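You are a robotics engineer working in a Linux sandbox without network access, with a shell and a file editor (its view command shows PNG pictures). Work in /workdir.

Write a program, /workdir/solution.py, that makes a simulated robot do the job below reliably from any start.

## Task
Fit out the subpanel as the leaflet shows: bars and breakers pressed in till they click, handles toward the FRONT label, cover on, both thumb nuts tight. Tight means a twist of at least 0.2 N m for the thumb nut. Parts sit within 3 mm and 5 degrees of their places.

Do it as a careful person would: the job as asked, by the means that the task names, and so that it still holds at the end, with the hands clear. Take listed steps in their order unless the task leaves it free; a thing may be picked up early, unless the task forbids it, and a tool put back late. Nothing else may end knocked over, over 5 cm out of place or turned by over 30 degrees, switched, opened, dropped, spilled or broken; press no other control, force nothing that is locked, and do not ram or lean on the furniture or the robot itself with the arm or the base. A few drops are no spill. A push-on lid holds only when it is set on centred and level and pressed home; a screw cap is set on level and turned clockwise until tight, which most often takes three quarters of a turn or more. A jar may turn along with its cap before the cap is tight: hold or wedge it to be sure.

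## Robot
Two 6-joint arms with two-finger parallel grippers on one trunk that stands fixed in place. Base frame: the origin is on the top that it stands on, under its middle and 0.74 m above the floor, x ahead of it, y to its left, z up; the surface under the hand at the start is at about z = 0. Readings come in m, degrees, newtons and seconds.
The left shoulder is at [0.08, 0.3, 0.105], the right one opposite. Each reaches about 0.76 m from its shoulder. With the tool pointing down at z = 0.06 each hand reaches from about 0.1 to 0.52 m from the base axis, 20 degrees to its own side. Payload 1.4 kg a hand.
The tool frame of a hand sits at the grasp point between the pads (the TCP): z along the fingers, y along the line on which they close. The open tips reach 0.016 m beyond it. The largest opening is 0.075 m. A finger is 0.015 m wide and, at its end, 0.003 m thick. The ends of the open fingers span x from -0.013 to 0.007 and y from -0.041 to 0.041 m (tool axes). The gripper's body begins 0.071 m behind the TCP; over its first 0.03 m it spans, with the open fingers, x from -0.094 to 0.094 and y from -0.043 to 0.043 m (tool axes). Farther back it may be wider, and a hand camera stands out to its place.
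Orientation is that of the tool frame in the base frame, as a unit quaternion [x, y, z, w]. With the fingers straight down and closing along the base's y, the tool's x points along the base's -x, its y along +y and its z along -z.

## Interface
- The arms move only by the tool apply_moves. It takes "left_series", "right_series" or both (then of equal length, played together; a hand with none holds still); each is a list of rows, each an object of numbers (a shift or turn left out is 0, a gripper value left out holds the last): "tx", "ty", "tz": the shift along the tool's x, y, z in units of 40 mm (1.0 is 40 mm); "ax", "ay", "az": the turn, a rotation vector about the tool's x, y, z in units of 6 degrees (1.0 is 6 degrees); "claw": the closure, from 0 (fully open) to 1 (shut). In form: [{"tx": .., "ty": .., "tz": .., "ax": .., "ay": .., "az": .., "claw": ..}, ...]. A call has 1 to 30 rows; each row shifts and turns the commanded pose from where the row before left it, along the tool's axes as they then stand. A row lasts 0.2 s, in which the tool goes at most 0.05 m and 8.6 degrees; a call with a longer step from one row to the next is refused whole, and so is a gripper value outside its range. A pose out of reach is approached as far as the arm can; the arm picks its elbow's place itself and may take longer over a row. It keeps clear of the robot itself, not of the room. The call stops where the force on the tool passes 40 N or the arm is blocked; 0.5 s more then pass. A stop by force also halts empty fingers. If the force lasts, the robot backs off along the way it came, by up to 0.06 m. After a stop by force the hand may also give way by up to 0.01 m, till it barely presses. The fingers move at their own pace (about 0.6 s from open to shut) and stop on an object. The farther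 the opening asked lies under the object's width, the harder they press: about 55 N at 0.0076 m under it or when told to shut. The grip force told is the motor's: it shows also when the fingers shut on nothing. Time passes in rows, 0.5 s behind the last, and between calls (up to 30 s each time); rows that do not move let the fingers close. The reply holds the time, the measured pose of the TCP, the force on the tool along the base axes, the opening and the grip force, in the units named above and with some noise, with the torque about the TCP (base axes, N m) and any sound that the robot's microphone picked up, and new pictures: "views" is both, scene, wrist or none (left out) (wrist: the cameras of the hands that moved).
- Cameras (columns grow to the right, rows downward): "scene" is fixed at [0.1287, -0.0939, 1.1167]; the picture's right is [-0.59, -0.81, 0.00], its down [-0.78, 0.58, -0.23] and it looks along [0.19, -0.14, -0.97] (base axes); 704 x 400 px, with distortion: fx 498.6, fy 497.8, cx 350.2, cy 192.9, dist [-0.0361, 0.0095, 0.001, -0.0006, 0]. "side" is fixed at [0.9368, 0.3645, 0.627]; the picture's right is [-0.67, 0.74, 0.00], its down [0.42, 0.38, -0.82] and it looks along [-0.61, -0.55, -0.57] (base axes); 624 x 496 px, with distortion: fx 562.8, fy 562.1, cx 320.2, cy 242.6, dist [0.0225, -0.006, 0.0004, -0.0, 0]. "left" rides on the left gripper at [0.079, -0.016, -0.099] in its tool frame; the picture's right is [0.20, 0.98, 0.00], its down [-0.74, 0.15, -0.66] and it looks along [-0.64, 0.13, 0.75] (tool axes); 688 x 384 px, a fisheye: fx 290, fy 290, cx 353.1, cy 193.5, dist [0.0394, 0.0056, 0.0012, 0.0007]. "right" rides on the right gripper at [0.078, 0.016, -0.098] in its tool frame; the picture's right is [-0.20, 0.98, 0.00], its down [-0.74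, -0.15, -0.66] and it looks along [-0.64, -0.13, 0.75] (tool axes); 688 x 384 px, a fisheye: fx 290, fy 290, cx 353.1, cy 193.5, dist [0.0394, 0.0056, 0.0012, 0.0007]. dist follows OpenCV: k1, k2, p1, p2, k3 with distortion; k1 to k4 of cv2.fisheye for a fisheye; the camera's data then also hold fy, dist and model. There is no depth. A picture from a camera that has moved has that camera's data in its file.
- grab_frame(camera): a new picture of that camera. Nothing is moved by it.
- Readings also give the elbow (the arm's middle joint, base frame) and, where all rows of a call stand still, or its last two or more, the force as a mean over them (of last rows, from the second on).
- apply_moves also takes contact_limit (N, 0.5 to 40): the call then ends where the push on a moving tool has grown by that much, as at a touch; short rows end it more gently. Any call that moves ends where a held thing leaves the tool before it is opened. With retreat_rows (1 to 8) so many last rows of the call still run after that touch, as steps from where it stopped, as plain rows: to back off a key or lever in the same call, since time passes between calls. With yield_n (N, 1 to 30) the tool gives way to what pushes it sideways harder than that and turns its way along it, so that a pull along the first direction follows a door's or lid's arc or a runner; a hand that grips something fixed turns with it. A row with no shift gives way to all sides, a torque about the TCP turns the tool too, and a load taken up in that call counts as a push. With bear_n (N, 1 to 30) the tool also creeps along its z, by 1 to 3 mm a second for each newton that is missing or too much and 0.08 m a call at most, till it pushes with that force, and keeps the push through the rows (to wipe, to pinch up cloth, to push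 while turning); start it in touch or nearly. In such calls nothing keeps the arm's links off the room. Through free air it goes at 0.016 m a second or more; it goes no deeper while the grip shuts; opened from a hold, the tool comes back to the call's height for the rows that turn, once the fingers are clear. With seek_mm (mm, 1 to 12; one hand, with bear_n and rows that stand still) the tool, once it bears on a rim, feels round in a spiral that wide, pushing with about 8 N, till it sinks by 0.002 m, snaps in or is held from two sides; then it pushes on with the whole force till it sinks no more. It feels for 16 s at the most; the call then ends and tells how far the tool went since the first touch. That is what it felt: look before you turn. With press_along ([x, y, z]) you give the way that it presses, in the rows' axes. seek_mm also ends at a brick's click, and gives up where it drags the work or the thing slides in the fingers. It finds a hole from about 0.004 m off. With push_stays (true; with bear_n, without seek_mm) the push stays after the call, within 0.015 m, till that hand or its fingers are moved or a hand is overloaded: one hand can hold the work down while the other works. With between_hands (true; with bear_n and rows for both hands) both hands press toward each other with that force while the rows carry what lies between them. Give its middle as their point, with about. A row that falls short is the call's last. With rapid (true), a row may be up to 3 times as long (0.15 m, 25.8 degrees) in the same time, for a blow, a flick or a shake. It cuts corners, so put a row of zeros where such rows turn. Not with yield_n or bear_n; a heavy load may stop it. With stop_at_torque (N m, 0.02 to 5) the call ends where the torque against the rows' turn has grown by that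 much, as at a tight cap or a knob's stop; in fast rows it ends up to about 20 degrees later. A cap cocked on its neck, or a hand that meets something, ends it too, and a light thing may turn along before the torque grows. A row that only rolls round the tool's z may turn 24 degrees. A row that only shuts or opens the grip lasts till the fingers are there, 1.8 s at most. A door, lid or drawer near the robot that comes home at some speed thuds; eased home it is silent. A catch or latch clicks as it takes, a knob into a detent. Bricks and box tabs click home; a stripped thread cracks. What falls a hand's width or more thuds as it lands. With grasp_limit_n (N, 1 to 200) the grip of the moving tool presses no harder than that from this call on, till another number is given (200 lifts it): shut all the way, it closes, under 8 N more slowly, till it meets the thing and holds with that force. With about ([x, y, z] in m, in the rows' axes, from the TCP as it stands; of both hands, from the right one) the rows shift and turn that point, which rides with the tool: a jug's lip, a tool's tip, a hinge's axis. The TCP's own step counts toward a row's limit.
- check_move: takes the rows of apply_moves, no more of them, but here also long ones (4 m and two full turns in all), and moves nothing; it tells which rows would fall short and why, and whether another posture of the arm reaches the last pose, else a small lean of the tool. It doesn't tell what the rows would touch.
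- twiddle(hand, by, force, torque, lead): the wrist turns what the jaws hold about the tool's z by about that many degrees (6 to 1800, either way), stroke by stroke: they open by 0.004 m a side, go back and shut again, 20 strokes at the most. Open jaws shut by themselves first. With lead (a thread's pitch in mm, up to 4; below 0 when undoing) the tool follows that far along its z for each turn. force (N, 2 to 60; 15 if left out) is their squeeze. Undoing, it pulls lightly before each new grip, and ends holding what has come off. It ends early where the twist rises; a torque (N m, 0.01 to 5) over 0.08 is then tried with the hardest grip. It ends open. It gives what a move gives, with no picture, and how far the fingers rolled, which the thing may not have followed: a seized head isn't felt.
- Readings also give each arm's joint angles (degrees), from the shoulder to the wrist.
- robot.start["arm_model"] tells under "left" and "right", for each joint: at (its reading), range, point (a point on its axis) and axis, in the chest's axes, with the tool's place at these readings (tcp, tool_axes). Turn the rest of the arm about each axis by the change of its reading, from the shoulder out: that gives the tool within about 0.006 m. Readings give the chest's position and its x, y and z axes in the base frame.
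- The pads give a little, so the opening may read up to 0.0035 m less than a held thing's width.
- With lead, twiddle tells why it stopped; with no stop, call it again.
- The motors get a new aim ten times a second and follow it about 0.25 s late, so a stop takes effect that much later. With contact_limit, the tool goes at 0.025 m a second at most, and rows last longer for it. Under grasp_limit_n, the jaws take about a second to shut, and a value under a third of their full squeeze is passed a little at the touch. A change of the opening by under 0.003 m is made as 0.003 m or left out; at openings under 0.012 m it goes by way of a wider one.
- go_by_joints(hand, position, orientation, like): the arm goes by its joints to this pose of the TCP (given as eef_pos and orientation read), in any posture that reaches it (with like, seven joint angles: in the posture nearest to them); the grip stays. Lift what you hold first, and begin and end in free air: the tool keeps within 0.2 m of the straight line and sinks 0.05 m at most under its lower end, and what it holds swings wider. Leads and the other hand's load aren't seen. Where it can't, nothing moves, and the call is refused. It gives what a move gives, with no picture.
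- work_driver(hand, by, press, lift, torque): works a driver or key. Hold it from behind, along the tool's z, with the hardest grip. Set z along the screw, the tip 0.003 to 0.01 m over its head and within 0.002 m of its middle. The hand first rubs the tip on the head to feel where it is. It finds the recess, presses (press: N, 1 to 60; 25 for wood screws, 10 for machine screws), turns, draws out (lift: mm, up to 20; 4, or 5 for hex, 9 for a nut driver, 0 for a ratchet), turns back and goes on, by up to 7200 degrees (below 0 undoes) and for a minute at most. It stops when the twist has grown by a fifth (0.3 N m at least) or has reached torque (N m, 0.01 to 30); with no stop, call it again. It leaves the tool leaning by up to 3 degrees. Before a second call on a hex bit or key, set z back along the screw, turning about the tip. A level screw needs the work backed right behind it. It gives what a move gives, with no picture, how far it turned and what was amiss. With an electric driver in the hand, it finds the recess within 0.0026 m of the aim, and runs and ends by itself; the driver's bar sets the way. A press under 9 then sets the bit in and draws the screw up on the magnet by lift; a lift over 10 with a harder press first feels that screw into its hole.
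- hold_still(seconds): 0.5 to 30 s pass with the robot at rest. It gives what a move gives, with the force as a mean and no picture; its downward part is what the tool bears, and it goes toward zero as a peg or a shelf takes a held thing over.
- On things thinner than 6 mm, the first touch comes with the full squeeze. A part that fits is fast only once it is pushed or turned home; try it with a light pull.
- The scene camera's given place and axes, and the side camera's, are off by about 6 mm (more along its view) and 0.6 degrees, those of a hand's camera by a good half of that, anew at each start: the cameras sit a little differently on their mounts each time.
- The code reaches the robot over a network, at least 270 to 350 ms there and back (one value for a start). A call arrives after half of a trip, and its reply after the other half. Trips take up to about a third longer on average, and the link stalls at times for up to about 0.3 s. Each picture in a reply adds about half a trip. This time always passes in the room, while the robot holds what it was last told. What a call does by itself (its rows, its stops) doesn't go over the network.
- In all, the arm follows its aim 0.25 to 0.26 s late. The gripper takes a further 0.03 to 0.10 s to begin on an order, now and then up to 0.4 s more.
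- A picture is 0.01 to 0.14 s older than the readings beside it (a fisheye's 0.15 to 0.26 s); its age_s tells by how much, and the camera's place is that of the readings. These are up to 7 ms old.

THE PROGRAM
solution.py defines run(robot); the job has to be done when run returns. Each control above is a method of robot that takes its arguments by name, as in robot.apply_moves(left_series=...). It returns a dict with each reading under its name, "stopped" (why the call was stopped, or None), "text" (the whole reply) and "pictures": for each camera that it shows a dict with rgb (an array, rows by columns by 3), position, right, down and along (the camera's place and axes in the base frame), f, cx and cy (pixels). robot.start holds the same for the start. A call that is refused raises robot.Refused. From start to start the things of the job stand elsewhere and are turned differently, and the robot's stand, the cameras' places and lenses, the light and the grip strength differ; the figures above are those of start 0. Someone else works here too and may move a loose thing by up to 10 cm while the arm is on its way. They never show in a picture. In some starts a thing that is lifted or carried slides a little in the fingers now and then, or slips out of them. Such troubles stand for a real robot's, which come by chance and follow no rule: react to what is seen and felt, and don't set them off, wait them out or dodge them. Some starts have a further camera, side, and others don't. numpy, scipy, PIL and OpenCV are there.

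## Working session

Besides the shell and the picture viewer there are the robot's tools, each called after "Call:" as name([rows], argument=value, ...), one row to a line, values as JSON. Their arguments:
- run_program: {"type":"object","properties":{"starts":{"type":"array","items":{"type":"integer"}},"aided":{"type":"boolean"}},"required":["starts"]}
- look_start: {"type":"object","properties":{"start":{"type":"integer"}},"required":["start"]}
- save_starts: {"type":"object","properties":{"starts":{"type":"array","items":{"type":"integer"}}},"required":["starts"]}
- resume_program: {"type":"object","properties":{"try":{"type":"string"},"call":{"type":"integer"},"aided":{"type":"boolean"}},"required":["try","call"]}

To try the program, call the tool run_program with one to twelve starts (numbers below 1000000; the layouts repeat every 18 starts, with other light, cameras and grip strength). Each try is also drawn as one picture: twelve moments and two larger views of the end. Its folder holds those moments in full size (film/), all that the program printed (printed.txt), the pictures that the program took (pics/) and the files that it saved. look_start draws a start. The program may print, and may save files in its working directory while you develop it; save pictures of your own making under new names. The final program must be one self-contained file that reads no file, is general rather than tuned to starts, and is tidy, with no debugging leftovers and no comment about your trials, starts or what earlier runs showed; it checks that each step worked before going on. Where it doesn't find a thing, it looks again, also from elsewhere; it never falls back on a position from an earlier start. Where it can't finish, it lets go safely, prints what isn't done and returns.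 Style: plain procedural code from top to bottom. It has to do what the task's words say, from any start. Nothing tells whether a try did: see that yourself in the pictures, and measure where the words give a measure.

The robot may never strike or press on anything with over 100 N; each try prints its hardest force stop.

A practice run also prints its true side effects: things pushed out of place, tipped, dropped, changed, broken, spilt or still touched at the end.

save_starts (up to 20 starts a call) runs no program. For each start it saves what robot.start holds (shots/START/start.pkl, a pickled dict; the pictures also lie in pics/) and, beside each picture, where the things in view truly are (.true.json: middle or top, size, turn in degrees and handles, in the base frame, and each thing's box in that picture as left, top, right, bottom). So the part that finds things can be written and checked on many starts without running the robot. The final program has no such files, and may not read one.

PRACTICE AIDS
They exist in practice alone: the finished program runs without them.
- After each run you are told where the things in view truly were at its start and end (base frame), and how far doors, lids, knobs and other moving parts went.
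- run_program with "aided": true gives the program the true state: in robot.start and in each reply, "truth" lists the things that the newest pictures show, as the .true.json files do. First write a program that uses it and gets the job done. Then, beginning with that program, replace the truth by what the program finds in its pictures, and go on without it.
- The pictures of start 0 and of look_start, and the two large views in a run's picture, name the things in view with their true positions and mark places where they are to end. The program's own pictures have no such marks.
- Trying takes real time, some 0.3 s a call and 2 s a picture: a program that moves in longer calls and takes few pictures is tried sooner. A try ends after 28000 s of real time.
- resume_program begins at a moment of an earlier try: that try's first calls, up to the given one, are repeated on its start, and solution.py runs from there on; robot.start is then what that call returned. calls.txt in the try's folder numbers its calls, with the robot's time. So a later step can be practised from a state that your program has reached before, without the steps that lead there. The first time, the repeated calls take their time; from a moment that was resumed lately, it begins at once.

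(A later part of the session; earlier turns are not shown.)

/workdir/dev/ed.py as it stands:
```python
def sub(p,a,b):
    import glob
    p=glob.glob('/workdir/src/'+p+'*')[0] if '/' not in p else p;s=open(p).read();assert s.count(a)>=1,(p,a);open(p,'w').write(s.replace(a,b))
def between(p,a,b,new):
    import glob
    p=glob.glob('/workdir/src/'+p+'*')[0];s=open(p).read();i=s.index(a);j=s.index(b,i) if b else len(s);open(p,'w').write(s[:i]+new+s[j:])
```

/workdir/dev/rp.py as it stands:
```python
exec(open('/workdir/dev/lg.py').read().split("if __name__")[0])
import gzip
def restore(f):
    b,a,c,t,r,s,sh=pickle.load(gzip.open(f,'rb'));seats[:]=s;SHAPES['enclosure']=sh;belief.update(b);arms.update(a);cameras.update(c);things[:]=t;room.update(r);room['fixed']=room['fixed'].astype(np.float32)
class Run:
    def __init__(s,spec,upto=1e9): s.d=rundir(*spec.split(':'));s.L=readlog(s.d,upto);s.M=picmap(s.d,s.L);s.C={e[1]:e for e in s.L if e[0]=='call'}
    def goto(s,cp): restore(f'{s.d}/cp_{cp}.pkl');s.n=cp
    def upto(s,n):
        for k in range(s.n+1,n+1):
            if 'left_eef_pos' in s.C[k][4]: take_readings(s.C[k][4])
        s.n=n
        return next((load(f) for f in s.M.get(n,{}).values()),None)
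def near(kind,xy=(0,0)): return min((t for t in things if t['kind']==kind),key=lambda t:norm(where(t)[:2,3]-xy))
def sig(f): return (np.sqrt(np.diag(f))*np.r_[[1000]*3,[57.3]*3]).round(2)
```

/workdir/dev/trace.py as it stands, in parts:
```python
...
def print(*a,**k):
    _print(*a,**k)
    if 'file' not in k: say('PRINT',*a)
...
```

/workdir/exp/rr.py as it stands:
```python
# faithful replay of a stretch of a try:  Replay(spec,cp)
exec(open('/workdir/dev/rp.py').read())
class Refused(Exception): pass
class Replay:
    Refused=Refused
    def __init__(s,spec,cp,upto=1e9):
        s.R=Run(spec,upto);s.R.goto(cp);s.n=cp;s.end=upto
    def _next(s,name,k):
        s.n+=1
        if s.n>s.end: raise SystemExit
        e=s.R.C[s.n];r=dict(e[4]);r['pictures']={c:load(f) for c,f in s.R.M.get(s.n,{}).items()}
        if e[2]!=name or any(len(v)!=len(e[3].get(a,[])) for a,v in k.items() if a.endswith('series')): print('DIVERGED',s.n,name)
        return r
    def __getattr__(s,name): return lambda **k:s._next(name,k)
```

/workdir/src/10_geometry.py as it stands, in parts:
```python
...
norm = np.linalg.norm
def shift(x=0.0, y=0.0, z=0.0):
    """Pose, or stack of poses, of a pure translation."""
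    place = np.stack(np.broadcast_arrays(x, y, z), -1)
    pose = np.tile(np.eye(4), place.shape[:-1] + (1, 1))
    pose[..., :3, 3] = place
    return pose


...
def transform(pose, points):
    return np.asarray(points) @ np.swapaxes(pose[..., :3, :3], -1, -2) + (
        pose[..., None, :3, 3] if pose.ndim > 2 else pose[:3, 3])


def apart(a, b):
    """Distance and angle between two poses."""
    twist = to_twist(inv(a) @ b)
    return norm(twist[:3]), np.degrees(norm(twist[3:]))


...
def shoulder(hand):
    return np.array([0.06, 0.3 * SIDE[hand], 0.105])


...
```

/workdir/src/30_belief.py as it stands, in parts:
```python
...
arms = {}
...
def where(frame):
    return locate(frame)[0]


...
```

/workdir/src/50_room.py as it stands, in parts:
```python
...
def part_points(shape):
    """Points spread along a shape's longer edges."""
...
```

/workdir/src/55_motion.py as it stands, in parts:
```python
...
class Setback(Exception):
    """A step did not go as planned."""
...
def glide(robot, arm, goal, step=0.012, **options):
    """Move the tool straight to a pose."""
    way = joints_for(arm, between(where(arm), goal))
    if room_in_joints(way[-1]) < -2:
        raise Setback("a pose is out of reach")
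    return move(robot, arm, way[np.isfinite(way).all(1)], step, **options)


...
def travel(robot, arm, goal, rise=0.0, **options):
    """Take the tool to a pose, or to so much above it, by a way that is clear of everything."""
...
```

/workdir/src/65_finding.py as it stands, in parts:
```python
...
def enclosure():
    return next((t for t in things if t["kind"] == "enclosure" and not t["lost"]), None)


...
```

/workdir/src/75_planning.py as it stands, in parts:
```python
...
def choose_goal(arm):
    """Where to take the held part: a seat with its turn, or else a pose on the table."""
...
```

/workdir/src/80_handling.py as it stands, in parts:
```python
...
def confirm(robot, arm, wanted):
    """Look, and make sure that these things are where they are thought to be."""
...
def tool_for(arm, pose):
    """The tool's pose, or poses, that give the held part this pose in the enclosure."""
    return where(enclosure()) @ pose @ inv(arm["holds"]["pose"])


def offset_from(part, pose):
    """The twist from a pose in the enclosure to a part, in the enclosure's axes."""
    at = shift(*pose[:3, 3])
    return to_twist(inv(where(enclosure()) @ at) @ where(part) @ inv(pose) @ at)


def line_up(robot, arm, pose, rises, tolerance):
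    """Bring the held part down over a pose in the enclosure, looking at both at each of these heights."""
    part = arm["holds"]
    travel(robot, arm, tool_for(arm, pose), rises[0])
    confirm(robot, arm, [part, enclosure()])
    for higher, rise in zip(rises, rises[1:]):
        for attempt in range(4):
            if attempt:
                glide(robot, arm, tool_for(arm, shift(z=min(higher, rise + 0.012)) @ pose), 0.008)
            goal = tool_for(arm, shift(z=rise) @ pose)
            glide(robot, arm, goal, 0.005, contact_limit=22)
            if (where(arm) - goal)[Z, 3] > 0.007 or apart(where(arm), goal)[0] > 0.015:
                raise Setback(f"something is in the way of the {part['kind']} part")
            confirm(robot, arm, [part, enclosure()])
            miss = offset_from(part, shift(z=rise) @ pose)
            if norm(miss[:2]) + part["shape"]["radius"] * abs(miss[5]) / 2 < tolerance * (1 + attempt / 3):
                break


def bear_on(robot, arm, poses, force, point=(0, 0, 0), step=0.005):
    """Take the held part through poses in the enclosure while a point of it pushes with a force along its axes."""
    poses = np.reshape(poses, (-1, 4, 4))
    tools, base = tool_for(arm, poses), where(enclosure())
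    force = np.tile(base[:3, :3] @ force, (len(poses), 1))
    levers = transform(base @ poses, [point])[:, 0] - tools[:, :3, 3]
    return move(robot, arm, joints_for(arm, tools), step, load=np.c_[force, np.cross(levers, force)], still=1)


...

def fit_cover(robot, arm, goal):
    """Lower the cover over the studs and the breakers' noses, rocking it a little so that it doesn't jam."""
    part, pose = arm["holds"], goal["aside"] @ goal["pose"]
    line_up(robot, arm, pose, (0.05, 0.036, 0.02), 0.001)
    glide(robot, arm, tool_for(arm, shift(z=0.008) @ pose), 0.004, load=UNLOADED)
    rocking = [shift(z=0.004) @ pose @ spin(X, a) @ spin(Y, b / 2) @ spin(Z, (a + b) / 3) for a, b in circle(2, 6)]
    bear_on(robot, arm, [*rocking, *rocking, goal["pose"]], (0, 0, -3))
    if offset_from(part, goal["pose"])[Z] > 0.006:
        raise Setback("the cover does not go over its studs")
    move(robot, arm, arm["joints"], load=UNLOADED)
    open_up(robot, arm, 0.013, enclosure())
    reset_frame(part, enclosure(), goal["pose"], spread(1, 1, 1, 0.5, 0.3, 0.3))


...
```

```bash
cd /workdir && cat > exp/e.py <<'E'
exec(open('/workdir/dev/ed.py').read())
between('80_','def line_up(','def bear_on(','''def line_up(robot, arm, pose, rises, tolerance, slant=(0, 0)):
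    """Bring the held part down over a pose in the enclosure, looking at both at each of these heights."""
    part = arm["holds"]
    stations = [shift(*np.multiply(slant, rise - rises[-1]), rise) for rise in rises]
    travel(robot, arm, tool_for(arm, shift(z=-rises[0]) @ stations[0] @ pose), rises[0])
    confirm(robot, arm, [part, enclosure()])
    for higher, station in zip(stations, stations[1:]):
        back = station + (higher - station) * min(1, 0.012 / (higher - station)[Z, 3])
        for attempt in range(4):
            if attempt:
                glide(robot, arm, tool_for(arm, back @ pose), 0.008)
            goal = tool_for(arm, station @ pose)
            glide(robot, arm, goal, 0.005, contact_limit=22)
            if (where(arm) - goal)[Z, 3] > 0.007 or apart(where(arm), goal)[0] > 0.015:
                raise Setback(f"something is in the way of the {part['kind']} part")
            confirm(robot, arm, [part, enclosure()])
            miss = offset_from(part, station @ pose)
            if norm(miss[:2]) + part["shape"]["radius"] * abs(miss[5]) / 2 < tolerance * (1 + attempt / 3):
                break


''')
sub('80_','''def fit_cover(robot, arm, goal):
''','''def slant_past_shoulder(arm, pose):
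    """How far the held part's way down to a pose must slant, for each unit of height, to miss the arm's shoulder."""
    points = transform(where(enclosure()) @ pose, part_points(arm["holds"]["shape"])) - shoulder(arm["hand"])
    nearest = min(points[:, :2], key=norm)
    return nearest / norm(nearest) @ where(enclosure())[:2, :2] * np.clip((0.085 - norm(nearest)) / 0.04, 0, 0.8)


def fit_cover(robot, arm, goal):
''')
sub('80_','line_up(robot, arm, pose, (0.05, 0.036, 0.02), 0.001)','line_up(robot, arm, pose, (0.05, 0.036, 0.02), 0.001, slant_past_shoulder(arm, pose))')
E
python exp/e.py; cat > exp/t.py <<'E'
exec(open('/workdir/exp/rr.py').read())
rb=Replay('031:69',531,533);arm=arms['right']
g=choose_goal(arm);print(slant_past_shoulder(arm,g['pose']), where(enclosure())[:3,:].round(3))
E
OMP_NUM_THREADS=1 python exp/t.py; cat dev/resume.py; python dev/tv.py 031
```

```text
[-0.02  0.8 ] [[ 0.005  1.    -0.     0.199]
 [-1.     0.005  0.001 -0.298]
 [ 0.001  0.     1.     0.001]]
restore(robot,open('/workdir/dev/resume.txt').read().strip())
SHAPES['cover']=cover_shape()
for t in things:
    if t['kind']=='cover': t['shape']=SHAPES['cover']
work(robot)
for arm in arms.values(): attempt(robot,park,arm)
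031_start64 |0 SURVEY 47:real 241 |47 si0R >1 |75 br0R >0 |99 re0R >3 |126 re0R >4 |150 ye0R >10 |177 gr0R >2 |208 bl0R >5 |231 bl0R >12 |259 re0R >11 |286 bl0R >8 |314 re0L >t0 |332 re0R >9 |365 bl2L !372:fingers did not get round |375 ye2R >t2 |396 ye2L >t0 |417 ye0R >6 |444 bl2R >t2 |462 bl2R >t0 |478 bl0R >7 |502 co0R >13 |525 nu0R/6 >14 550:tighten |616 nu0R >t0 |634 nu0R >15 663:tighten !774:The subpanel is fitted out. END real 2140 cpu 197 t 2026

031_start65 |0 SURVEY 50:real 244 |50 si0R >1 |80 br0R >0 |107 re0R >3 |131 re0R >11 |164 re0R >4 |193 ye0R >10 |217 ye0R >6 |244 bl0R/6 >12 |270 gr0R >t0 |286 gr0R >2 |316 bl0R >t0 |332 bl0R >5 |357 re0L >t0 |376 re0R >9 |406 bl2R >t0 |422 bl0R >8 |451 bl2R >t2 |467 bl2R >t0 |485 bl0R >7 |510 co0R >13 |539 nu0R >15 568:tighten |646 nu0R >14 672:tighten !762:The subpanel is fitted out. END real 2166 cpu 193 t 1990

031_start66 |0 SURVEY 39:real 206 |39 br0R >0 |65 si1R >t1 |81 si1R >t4 |97 si4R !107:fingers did not get round |110 si4R >t0 |132 si0R >1 |159 re0R >11 |186 ye0R >10 |211 bl0R >12 |236 bl0R >8 |265 gr0R >2 |294 ye0R >6 |318 re0R >3 |348 re0R >4 |372 re0R >9 |401 bl0R >t0 |418 bl0R >7 |449 bl2R LOST blue [159. -30.  12.] !452:blue is not seen |455 SURVEY 464:real 1188 |464 bl0R >5 |492 co0R >13 |527 nu0R >15 553:tighten |623 nu0R/6 >14 649:tighten !736:The subpanel is fitted out. END real 2021 cpu 158 t 1851

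031_start67 |0 SURVEY 40:real 196 |40 br0L >0 |70 si0R >1 |96 ye0R >10 LOST yellow [ 300. -353.   89.] !105:a has slipped out of fingers |108 SURVEY 116:real 367 |116 re0R >11 |144 bl0R >12 |170 ye0R >6 |198 re0L >3 |223 re0L >4 |251 bl0R >t0 |269 bl0R >8 |297 bl0R >t0 |316 bl0R >7 |343 gr0R >t0 |360 gr0L >2 |387 re0L >t0 |403 re0R >9 |431 bl0R >t0 |448 bl0R >5 |475 ye0R >t0 LOST yellow [ 374. -307.   38.] !485:a has slipped out of fingers |488 SURVEY 495:real 1276 |495 ye0R >10 |518 co0R >13 |547 nu0R >15 570:tighten |640 nu0L >14 667:tighten !737:The subpanel is fitted out. END real 2058 cpu 182 t 1993

031_start68 |0 SURVEY 93:real 363 |93 si0R >1 |120 br0L/6 >0 |153 bl0R >12 |184 re0R >11 |213 re0R >9 |243 re0L >3 |270 re0L >4 |296 bl0R >8 |323 bl0L >5 |354 ye0L >t0 |370 ye0R >10 |398 gr0R >t0 |414 gr0L >2 |442 bl2R LOST blue [ 402. -402.   12.] !447:blue is not seen |450 SURVEY 456:real 1240 |456 ye2R >t0 |472 ye0R >6 |503 bl2R >t0 |519 bl0R >7 |544 co0R >13 |571 nu0L >14 600:tighten |670 nu0R >15 697:tighten !778:The subpanel is fitted out. END real 2170 cpu 213 t 2131

031_start69 |0 SURVEY 60:real 343 |60 si0R >1 |84 br0L/6 >0 |121 bl0R >12 |151 re0R >11 |178 re0R >3 |206 ye0R >10 |234 bl0R >5 |257 ye0R >6 |284 re0R >4 |312 gr0R >t0 |328 gr0R >2 |356 bl0R >t0 |372 bl0R >8 |401 re2R >t2 |417 re2R >t0 |438 re0R >9 |462 bl2R >t2 |480 bl2R >t0 |496 bl0R >7 |523 co0R/6 >13 !557:cover does not go over its studs >13 !586:cover does not go over its studs >13 !612:cover does not go over its studs >13 !642:cover does not go over its studs >13 !671:cover does not go over its studs >13 !700:cover does not go over its studs >13 !729:cover does not go over its studs >13 !758:cover does not go over its studs >13 !787:cover does not go over its studs >13 !816:cover does not go over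 its studs >13 !839:cover does not go over its studs >13 !868:cover does not go over its studs >13 !897:cover does not go over its studs >13 !926:cover does not go over its studs >13 !955:cover does not go over its studs >13 !984:cover does not go over its studs >13 !1013:cover does not go over its studs >13 !1042:cover does not go over its studs >13 !1071:cover does not go over its studs >13 !1100:cover does not go over its studs >13 !1129:cover does not go over its studs >13 !1158:cover does not go over its studs >13 !1187:cover does not go over its studs >13 !1216:cover does not go over its studs !1230:Not done: cover, nut, nut END real 2974 cpu 416 t 2750

031_start70 |0 SURVEY 47:real 258 |47 si0R >1 |75 br0R >0 |100 re0R >3 |130 re0R >11 |158 ye0R >10 |185 re0R >4 |215 bl0R >12 |239 bl0R >5 |262 ye0R >6 |286 gr0R >2 |312 re0R >t0 |329 re0R LOST red [371.  -8.  32.] !336:a has slipped out of fingers |339 SURVEY 349:real 981 |349 bl0R >t0 |365 bl0R >8 |393 bl2R >t0 |409 bl0R >7 |437 re2L LOST red [372. -13.  12.] !446:fingers did not close on red as th |449 SURVEY 458:real 1228 |458 re2R/6 LOST red [368.  -9.  12.] !462:red is not seen |465 SURVEY 474:real 1265 |474 re2R >t0 |493 re0R >9 |518 co0R >13 |547 nu0R/6 >14 573:tighten |645 nu0R/6 >15 680:tighten !750:The subpanel is fitted out. END real 2091 cpu 195 t 1989

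031_start71 |0 SURVEY 68:real 335 |68 br0R >0 |97 si0R >1 |124 re0R >4 |150 bl0R >5 |175 ye0R >6 |205 bl0R >8 |234 bl0R >12 |267 ye0R >10 |297 re0R/6 >3 |321 bl0R >t0 |338 bl0R >7 |367 re0L >t0 |386 re0R >9 |413 re0R/6 >11 |441 gr2R >t2 |457 gr2R >t0 |473 gr0R >2 |506 co0R >13 |532 nu0R >15 552:tighten |622 nu0L >14 651:tighten !723:The subpanel is fitted out. END real 2034 cpu 200 t 1905
```

```bash
cd /workdir && sed -n 1,54p src/20_shapes.py; cat src/40_vision.py
```

```text
# ---------------------------------------------------------------- shapes
# A part's frame: x to the right along the panel, y to the rear, z up from its underside.

TABLE, STEEL, SILVER, BLACK = (150, 146, 135), (122, 125, 132), (138, 140, 146), (42, 42, 44)
WHITE, BRASS, COPPER, FINGER = (188, 183, 173), (125, 92, 25), (110, 45, 20), (62, 62, 63)
PAINT = {"red": (170, 35, 28), "blue": (30, 75, 150), "yellow": (185, 150, 20), "green": (45, 125, 55)}
SLOT_PITCH = 25.4
BREAKER_ROW = ("green", "red", "red", "blue", "yellow", "blue", "blue", "red", "yellow", "red", "blue")


def solid(corners, colour):
    """A convex solid from its corners."""
    points = np.array(corners, float) / 1000
    hull = ConvexHull(points)
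    planes, face = np.unique(np.round(hull.equations, 5) + 0.0, axis=0, return_inverse=True)
    edges = {tuple(sorted(np.delete(triangle, k))) for i, triangle in enumerate(hull.simplices)
             for k in range(3) if face[i] != face[hull.neighbors[i, k]]}
    middle = (points.max(0) + points.min(0)) / 2
    return {"points": points, "planes": planes, "edges": points[np.array(sorted(edges))], "middle": middle,
            "radius": norm(points - middle, axis=1).max(), "colour": np.array(colour, float)}


def box(xs, ys, zs, colour):
    return solid(list(itertools.product(xs, ys, zs)), colour)


def circle(radius, corners):
    angles = np.arange(corners) * 2 * np.pi / corners
    return radius * np.c_[np.cos(angles), np.sin(angles)]


def post(x, y, radius, zs, colour, corners=12):
    return solid([(x + a, y + b, z) for a, b in circle(radius, corners) for z in zs], colour)


def assemble(solids):
    """A shape made of convex solids, with the arrays that drawing it needs."""
    points = np.concatenate([s["points"] for s in solids])
    middle = (points.max(0) + points.min(0)) / 2
    return {"solids": solids, "points": points, "middle": middle, "radius": norm(points - middle, axis=1).max(),
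            "edges": np.concatenate([s["edges"] for s in solids]),
            "owner": np.concatenate([[k] * len(s["edges"]) for k, s in enumerate(solids)]),
            "middles": np.array([s["middle"] for s in solids]), "radii": np.array([s["radius"] for s in solids])}


def enclosure_shape():
    solids = [box((-167, 167), (-84, 84), (0, 4.4), (68, 68, 70)),
              box((-157, 157), (-37.5, 37.5), (4.4, 10), BLACK),
              box((-152, 152), (-53.7, -45), (4.4, 4.6), (100, 97, 92))]
    for k in range(12):
        x = (k - 5.5) * SLOT_PITCH
        solids.append(box((x - 1.1, x + 1.1), (-9, 9), (10, 20.3), COPPER))
    rail = ((37.5, 4.4), (37.5, 17.1), (39.5, 21.8), (44, 21.8), (44, 4.4))
    for s, colour in ((-1, (50, 150, 70)), (1, WHITE)):
# ---------------------------------------------------------------- seeing

MODEL_ERROR = spread(0.2, 0.2, 0.2, 0.1, 0.1, 0.1)
FISHEYE_RADIUS = 335
GOOD_FIT, SURE_FIT = 0.42, 0.52


def project(picture, points):
    """Pixels of points given in the camera's frame."""
    x, y, z = np.moveaxis(np.asarray(points), -1, 0)
    k = picture["dist"]
    if picture["model"] == "fisheye":
        radius = np.hypot(x, y) + 1e-12
        angle = np.arctan2(radius, z)
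        t = angle * angle
        scale = angle * (1 + t * (k[0] + t * (k[1] + t * (k[2] + t * k[3])))) / radius
        u, v = x * scale, y * scale
    else:
        a, b = np.clip(x / np.maximum(z, 1e-3), -2, 2), np.clip(y / np.maximum(z, 1e-3), -2, 2)
        r = a * a + b * b
        scale = 1 + r * (k[0] + r * (k[1] + r * k[4]))
        u = a * scale + 2 * k[2] * a * b + k[3] * (r + 2 * a * a)
        v = b * scale + k[2] * (r + 2 * b * b) + 2 * k[3] * a * b
    return np.stack([picture["f"] * u + picture["cx"], picture["fy"] * v + picture["cy"]], -1)


def sight_lines(picture, pixels):
    """Unit rays, in the camera's frame, through pixels."""
    centre, focal = np.array([picture["cx"], picture["cy"]]), np.array([picture["f"], picture["fy"]])
    flat = (pixels - centre) / focal
    for _ in range(4):
        if picture["model"] == "fisheye":
            angle = norm(flat, axis=-1, keepdims=True)
            rays = np.concatenate([flat * np.sinc(angle / np.pi), np.cos(angle)], -1)
        else:
            rays = np.concatenate([flat, np.ones_like(flat[..., :1])], -1)
        flat = flat + 0.93 * (pixels - project(picture, rays)) / focal
    return rays / norm(rays, axis=-1, keepdims=True)


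def in_picture(picture, pixels, margin=4):
    height, width = picture["rgb"].shape[:2]
    u, v = np.moveaxis(pixels, -1, 0)
    inside = (u > margin) & (u < width - 1 - margin) & (v > margin) & (v < height - 1 - margin)
    if picture["model"] == "fisheye":
        inside &= np.hypot(u - picture["cx"], v - picture["cy"]) < FISHEYE_RADIUS - margin
    return inside


def scenery(camera, without=()):
    """The grippers and the known things, each with its pose in the camera; and the table's pose there."""
    from_base = inv(where(camera))
    frames = [f for f in [*arms.values(), *things] if not f.get("lost") and not any(f is w for w in without)]
    return {"table": from_base, "bodies": [(frame, from_base @ where(frame)) for frame in frames]}


def cast(scene, rays):
    """For each ray: the distance to what it meets, which body and solid that is, its colour and its normal."""
    up = scene["table"][:3, Z]
    depth = (up @ scene["table"][:3, 3]) / np.minimum(rays @ up, -1e-3) + 2e-4
    body, part = np.full(len(rays), -1), np.full(len(rays), -1)
    colour, normal = np.tile(np.array(TABLE, float), (len(rays), 1)), np.tile(up, (len(rays), 1))
    for number, (frame, pose) in enumerate(scene["bodies"]):
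        shape, eye = frame["shape"], inv(pose)[:3, 3]
        local = rays @ pose[:3, :3]
        near = np.flatnonzero(passes_near(local, (shape["middle"] - eye)[None], shape["radius"])[:, 0])
        hits = passes_near(local[near], shape["middles"] - eye, shape["radii"])
        for k in np.flatnonzero(hits.any(0)):
            planes, i = shape["solids"][k]["planes"], near[hits[:, k]]
            rate = local[i] @ planes[:, :3].T + 1e-12
            reach = -(planes[:, :3] @ eye + planes[:, 3]) / rate
            entries = np.where(rate < 0, reach, -np.inf)
            entry = entries.max(1)
            met = (entry < np.where(rate > 0, reach, np.inf).min(1)) & (entry > 0) & (entry < depth[i])
            i = i[met]
            depth[i], body[i], part[i], colour[i] = entry[met], number, k, shape["solids"][k]["colour"]
            normal[i] = planes[entries[met].argmax(1), :3] @ pose[:3, :3].T
    return depth, body, part, colour, normal


def passes_near(rays, centres, radii):
    """Which rays meet which spheres."""
    outside = (centres ** 2).sum(1) - radii ** 2
    return rays @ centres.T > np.where(outside > 0, np.sqrt(np.abs(outside)), -9.0)


def outline(picture, scene, frame, pose, gap=3.0):
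    """Points on the frame's edges that should show in the picture, with the change of colour across each.

    Where that change is slight or one side is a mirror, its sign can't be foretold. Brass keeps only its hue,
    and silver only that it is bluer than the table where it faces up.
    """
    shape = frame["shape"]
    scene = {"table": scene["table"], "bodies": [(frame, pose)] + [b for b in scene["bodies"] if b[0] is not frame]}
    ends = project(picture, transform(pose, shape["edges"]))
    lengths = norm(ends[:, 1] - ends[:, 0], axis=1)
    counts = np.clip(np.round(lengths / gap), lengths > 0.7, 150).astype(int)
    edge = np.repeat(np.arange(len(counts)), counts)
    along = (np.arange(len(edge)) - np.repeat(np.cumsum(counts) - counts, counts) + 0.5) / counts[edge]
    run = shape["edges"][edge, 1] - shape["edges"][edge, 0]
    points = shape["edges"][edge, 0] + run * along[:, None]
    seen = transform(pose, points)
    pixels = project(picture, seen)
    inside = in_picture(picture, pixels) & (seen[:, Z] > 0.01)
    points, run, seen, pixels, edge = (a[inside] for a in (points, run, seen, pixels, edge))
    across = (project(picture, transform(pose, points + run * 1e-3)) - pixels)[:, ::-1] * (1, -1)
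    across /= norm(across, axis=1, keepdims=True) + 1e-12
    step = 1.2 if picture["model"] == "fisheye" else 0.6
    rays = sight_lines(picture, np.concatenate([pixels - step * across, pixels + step * across, pixels]))
    depth, body, part, colour, normal = (a.reshape(3, len(points), *a.shape[1:]) for a in cast(scene, rays))
    distance = norm(seen, axis=1)
    own = (body[:2] == 0) & (part[:2] == shape["owner"][edge])
    grippers = [k for k, (other, _) in enumerate(scene["bodies"]) if k and "joints" in other]
    shown = (depth[2] > distance - 0.0012) & own.any(0) & (own | (depth[:2] > distance - 0.012)).all(0)
    shown &= ~np.isin(body, grippers).any(0)
    mirror, upward = (colour[:2] == SILVER).all(-1), normal @ scene["table"][:3, Z]
    rim = mirror.any(0) & ((body[0] != body[1]) | (part[0] != part[1]))
    bluer = np.diff(1.0 * (mirror & (upward[:2] > 0.7)), axis=0)[0] * ((body[:2] < 0) | mirror).all(0)
    bluer *= shape["radii"][shape["owner"][edge]] > 0.01
    repainted = (np.abs(colour[0] - colour[1]).max(1) > 10) | (body[0] != body[1]) | rim
    shown &= repainted | ((normal[0] * normal[1]).sum(1) < 0.7)
    if "joints" in frame:
        shown &= (body[:2] != 0).any(0) & (points[:, Z] > -0.03)
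    lit = colour * (0.72 + 0.28 * upward)[..., None]
    contrast = lit[1] - lit[0]
    contrast -= 0.75 * contrast.mean(1, keepdims=True) * (colour[:2] == BRASS).all(-1).any(0)[:, None]
    strength = norm(contrast, axis=1)
    trust = np.clip(strength / 80, np.maximum(0.3 + 0.2 * rim, 0.7 * np.abs(bluer)), 1)
    edges = {"points": points, "pixels": pixels, "across": across, "trust": trust, "bluer": bluer,
             "hue": contrast / (strength[:, None] + 1e-6), "signed": strength > 60 + 70 * mirror.any(0)}
    return {key: values[shown] for key, values in edges.items()}


def pixel_slopes(picture, pose, points):
    """How each point's pixel moves with each entry of a twist in the thing's own frame."""
    here = project(picture, transform(pose, points))
    return np.stack([(project(picture, transform(pose @ from_twist(step * 1e-5), points)) - here) / 1e-5
                     for step in np.eye(6)], -1)


def blueness(colours):
    """How blue colours are, in light or in shade."""
    return colours @ np.float32((-0.5, -0.5, 1)) / (colours.mean(-1) + 25)


def colour_slopes(picture, blur):
    """The picture's gradients at one blur: of its colours, relative to the local brightness, and of its blueness."""
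    if ("slopes", blur) not in picture:
        soft = cv2.GaussianBlur(picture["rgb"].astype(np.float32), (0, 0), blur)
        light, blue = soft.mean(2, keepdims=True) + 25, 6 * blueness(soft)
        both = [np.dstack([cv2.Sobel(soft, -1, *way) / light, cv2.Sobel(blue, -1, *way)]) for way in ((1, 0), (0, 1))]
        picture["slopes", blur] = np.dstack(both).reshape(-1, 8) * (blur * 0.31)
    return picture["slopes", blur]


def edge_scores(picture, edges, pixels, blur):
    """How well the picture's gradients agree with each edge point, for many sets of pixels to lay them on."""
    height, width = picture["rgb"].shape[:2]
    by_blue, across = edges["bluer"] != 0, edges["across"]
    hue = np.c_[np.where(edges["signed"][:, None], edges["hue"], 0.58) * ~by_blue[:, None], edges["bluer"]]
    wanted = np.concatenate([hue * across[:, :1], hue * across[:, 1:]], 1).astype(np.float32)
    u, v = np.moveaxis(np.clip(np.rint(pixels), 0, (width - 1, height - 1)).astype(np.int32), -1, 0)
    found = np.einsum("knc,nc->kn", colour_slopes(picture, blur)[v * width + u], wanted)
    return np.where(edges["signed"] | by_blue, np.clip(found, -0.1, 0.45), np.minimum(np.abs(found), 0.25))


def search(picture, edges, slopes, tries):
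    """Annealed random search for the unit-normal parameters that lay the edges best on the picture's."""
    random = np.random.default_rng(0)
    chosen = random.permutation(np.flatnonzero(edges["trust"] >= min(0.55, np.quantile(edges["trust"], 0.7))))[:200]
    edges = {key: values[chosen] for key, values in edges.items()}
    across, slopes = edges["across"], slopes[chosen]
    moves = np.einsum("nc,ncp->np", across, slopes)
    guesses = np.r_[np.zeros((1, 6)), random.normal(size=(tries, 6))]
    finest = np.clip(np.sqrt((moves ** 2).sum(1).mean()) / 2, 1.3, 3.0)
    for stage, blur in enumerate(np.minimum([3, 3, 2, 2, 1.3, 1.3], np.ceil(finest) if finest > 1.3 else 1.3)):
        pixels = edges["pixels"] + (guesses @ slopes.reshape(-1, 6).T).reshape(len(guesses), -1, 2)
        score = edge_scores(picture, edges, pixels, blur).mean(1) - 0.002 * (guesses ** 2).sum(1)
        best = guesses[np.argsort(-score)[:30 - 5 * stage]]
        scatter = np.linalg.cholesky(inv(3 * np.eye(6) + moves.T @ moves / len(moves) * 3.7 / blur ** 2))
        copies = np.repeat(best, 400 // len(best), 0)
        guesses = np.r_[best, copies + random.normal(size=copies.shape) @ scatter.T]
    return best[0]


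def match_edges(picture, edges, reach):
    """For each edge point: how far across it the picture's edge lies, and how clear that edge is (0 to 1)."""
    if "soft" not in picture:
        picture["soft"] = cv2.GaussianBlur(picture["rgb"].astype(np.float32), (0, 0), 0.6)
    steps = np.arange(-reach - 0.5, reach + 0.51, 0.5)
    across = edges["across"][:, None]
    line = edges["pixels"][:, None] + across * steps[:, None]
    profile = sum(cv2.remap(picture["soft"], (line + aside * across[..., ::-1] * (1, -1)).astype(np.float32), None,
                            cv2.INTER_LINEAR, borderMode=cv2.BORDER_REPLICATE) for aside in (-1, 0, 1)) / 3
    change = profile[:, 2:] - profile[:, :-2]
    response = np.where(edges["signed"][:, None], np.einsum("nsc,nc->ns", change, edges["hue"]), norm(change, axis=2))
    response /= profile[:, 1:-1].mean(2) + 25
    before, middle, after = response[:, :-2], response[:, 1:-1], response[:, 2:]
    peaks = (middle >= after) & (middle > before)
    best = np.where(peaks, middle * np.exp(-(steps[2:-2] / reach) ** 2), -1).argmax(1)[:, None]
    a, b, c, peak = (np.take_along_axis(v, best, 1)[:, 0] for v in (before, middle, after, peaks))
    offset = steps[2:-2][best[:, 0]] + 0.5 * np.clip(0.5 * (a - c) / np.minimum(a - 2 * b + c, -1e-6), -0.5, 0.5)
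    return offset, np.clip((b - 0.03) / 0.12, 0, 1) * peak


def fit_pose(picture, scene, frame, guess, prior):
    """The pose in the camera at which the frame's edges agree best with the picture and with the prior.

    Its "support" is the share of the edges that the picture confirms. None if too little of it is in view.
    """
    gap = np.clip(frame["shape"]["radius"] * picture["f"] / norm(transform(guess, frame["shape"]["middle"])) / 35, 1.5, 5)
    pose, edges = guess, outline(picture, scene, frame, guess, gap)
    if len(edges["points"]) < 20:
        return None
    scatter = np.linalg.cholesky(prior) * 1.3
    slopes = pixel_slopes(picture, pose, edges["points"]) @ scatter
    doubt = np.sqrt((slopes ** 2).sum((1, 2)).mean())
    if doubt > 1.5:
        pose = pose @ from_twist(scatter @ search(picture, edges, slopes, int(np.clip(15 * doubt ** 2, 300, 3000))))
    firmness = inv(prior)
    for reach in (3.0, 2.0, 1.5):
        if doubt > 1.5 and reach > 1.5:
            edges = outline(picture, scene, frame, pose, gap)
            if len(edges["points"]) < 20:
                return None
        edges["pixels"] = project(picture, transform(pose, edges["points"]))
        offset, clarity = match_edges(picture, edges, reach)
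        trust = edges["trust"]
        moves = np.einsum("nc,ncp->np", edges["across"], pixel_slopes(picture, pose, edges["points"]))
        strayed, step = to_twist(inv(guess) @ pose), np.zeros(6)
        for _ in range(4):
            miss = offset - moves @ step
            weight = trust * clarity / (1 + (3 * miss / reach) ** 2)
            information = moves.T * weight * min(1, 40 / max(weight.sum(), 1)) / 0.4 ** 2
            step = np.linalg.solve(information @ moves + firmness, information @ offset - firmness @ strayed)
        pose = pose @ from_twist(step)
    agreed = np.minimum(2 * clarity, 1) * (np.abs(offset - moves @ step) < 0.8)
    if edges["bluer"].any():
        tinted = np.clip(edge_scores(picture, edges, edges["pixels"][None], 1.3)[0] / 0.15, 0, 1)
        agreed = np.where(edges["bluer"], (agreed + tinted) / 2, agreed)
    strayed = to_twist(inv(guess) @ pose)
    return {"pose": pose, "prior": prior, "posterior": inv(information @ moves + firmness),
            "support": agreed @ trust ** 2 / (trust ** 2).sum(), "count": (trust ** 2).sum() * gap,
            "surprise": np.sqrt(strayed @ firmness @ strayed), "edges": edges, "agreed": agreed}


def measure(picture, camera, frame, slack=0.0):
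    """Fit a frame where the filter expects it, give or take some slack."""
    guess, slope = relative(frame, camera)
    prior = slope @ belief["covariance"] @ slope.T + MODEL_ERROR + slack
    return fit_pose(picture, scenery(camera), frame, guess, prior)


def sight(picture, camera, frame, slack=None):
    """Measure a frame and, if the fit is good, learn from it. Returns the fit, or None if it isn't in view.

    With slack, a frame that fits clearly better a little off its place is taken to have slid there.
    """
    fit = measure(picture, camera, frame)
    if fit and slack is not None and (fit["support"] < 0.85 or fit["surprise"] > 4):
        slid = measure(picture, camera, frame, slack)
        if slid and slid["support"] > max(fit["support"] + 0.06 * (fit["surprise"] < 4), SURE_FIT):
            loosen(frame, slack)
            fit = slid
    if fit:
        fit["good"] = fit["support"] > GOOD_FIT - 0.1 * (frame.get("kind") == "enclosure") and fit["surprise"] < 6
        if fit["good"]:
            learn(frame, camera, fit)
    return fit
```

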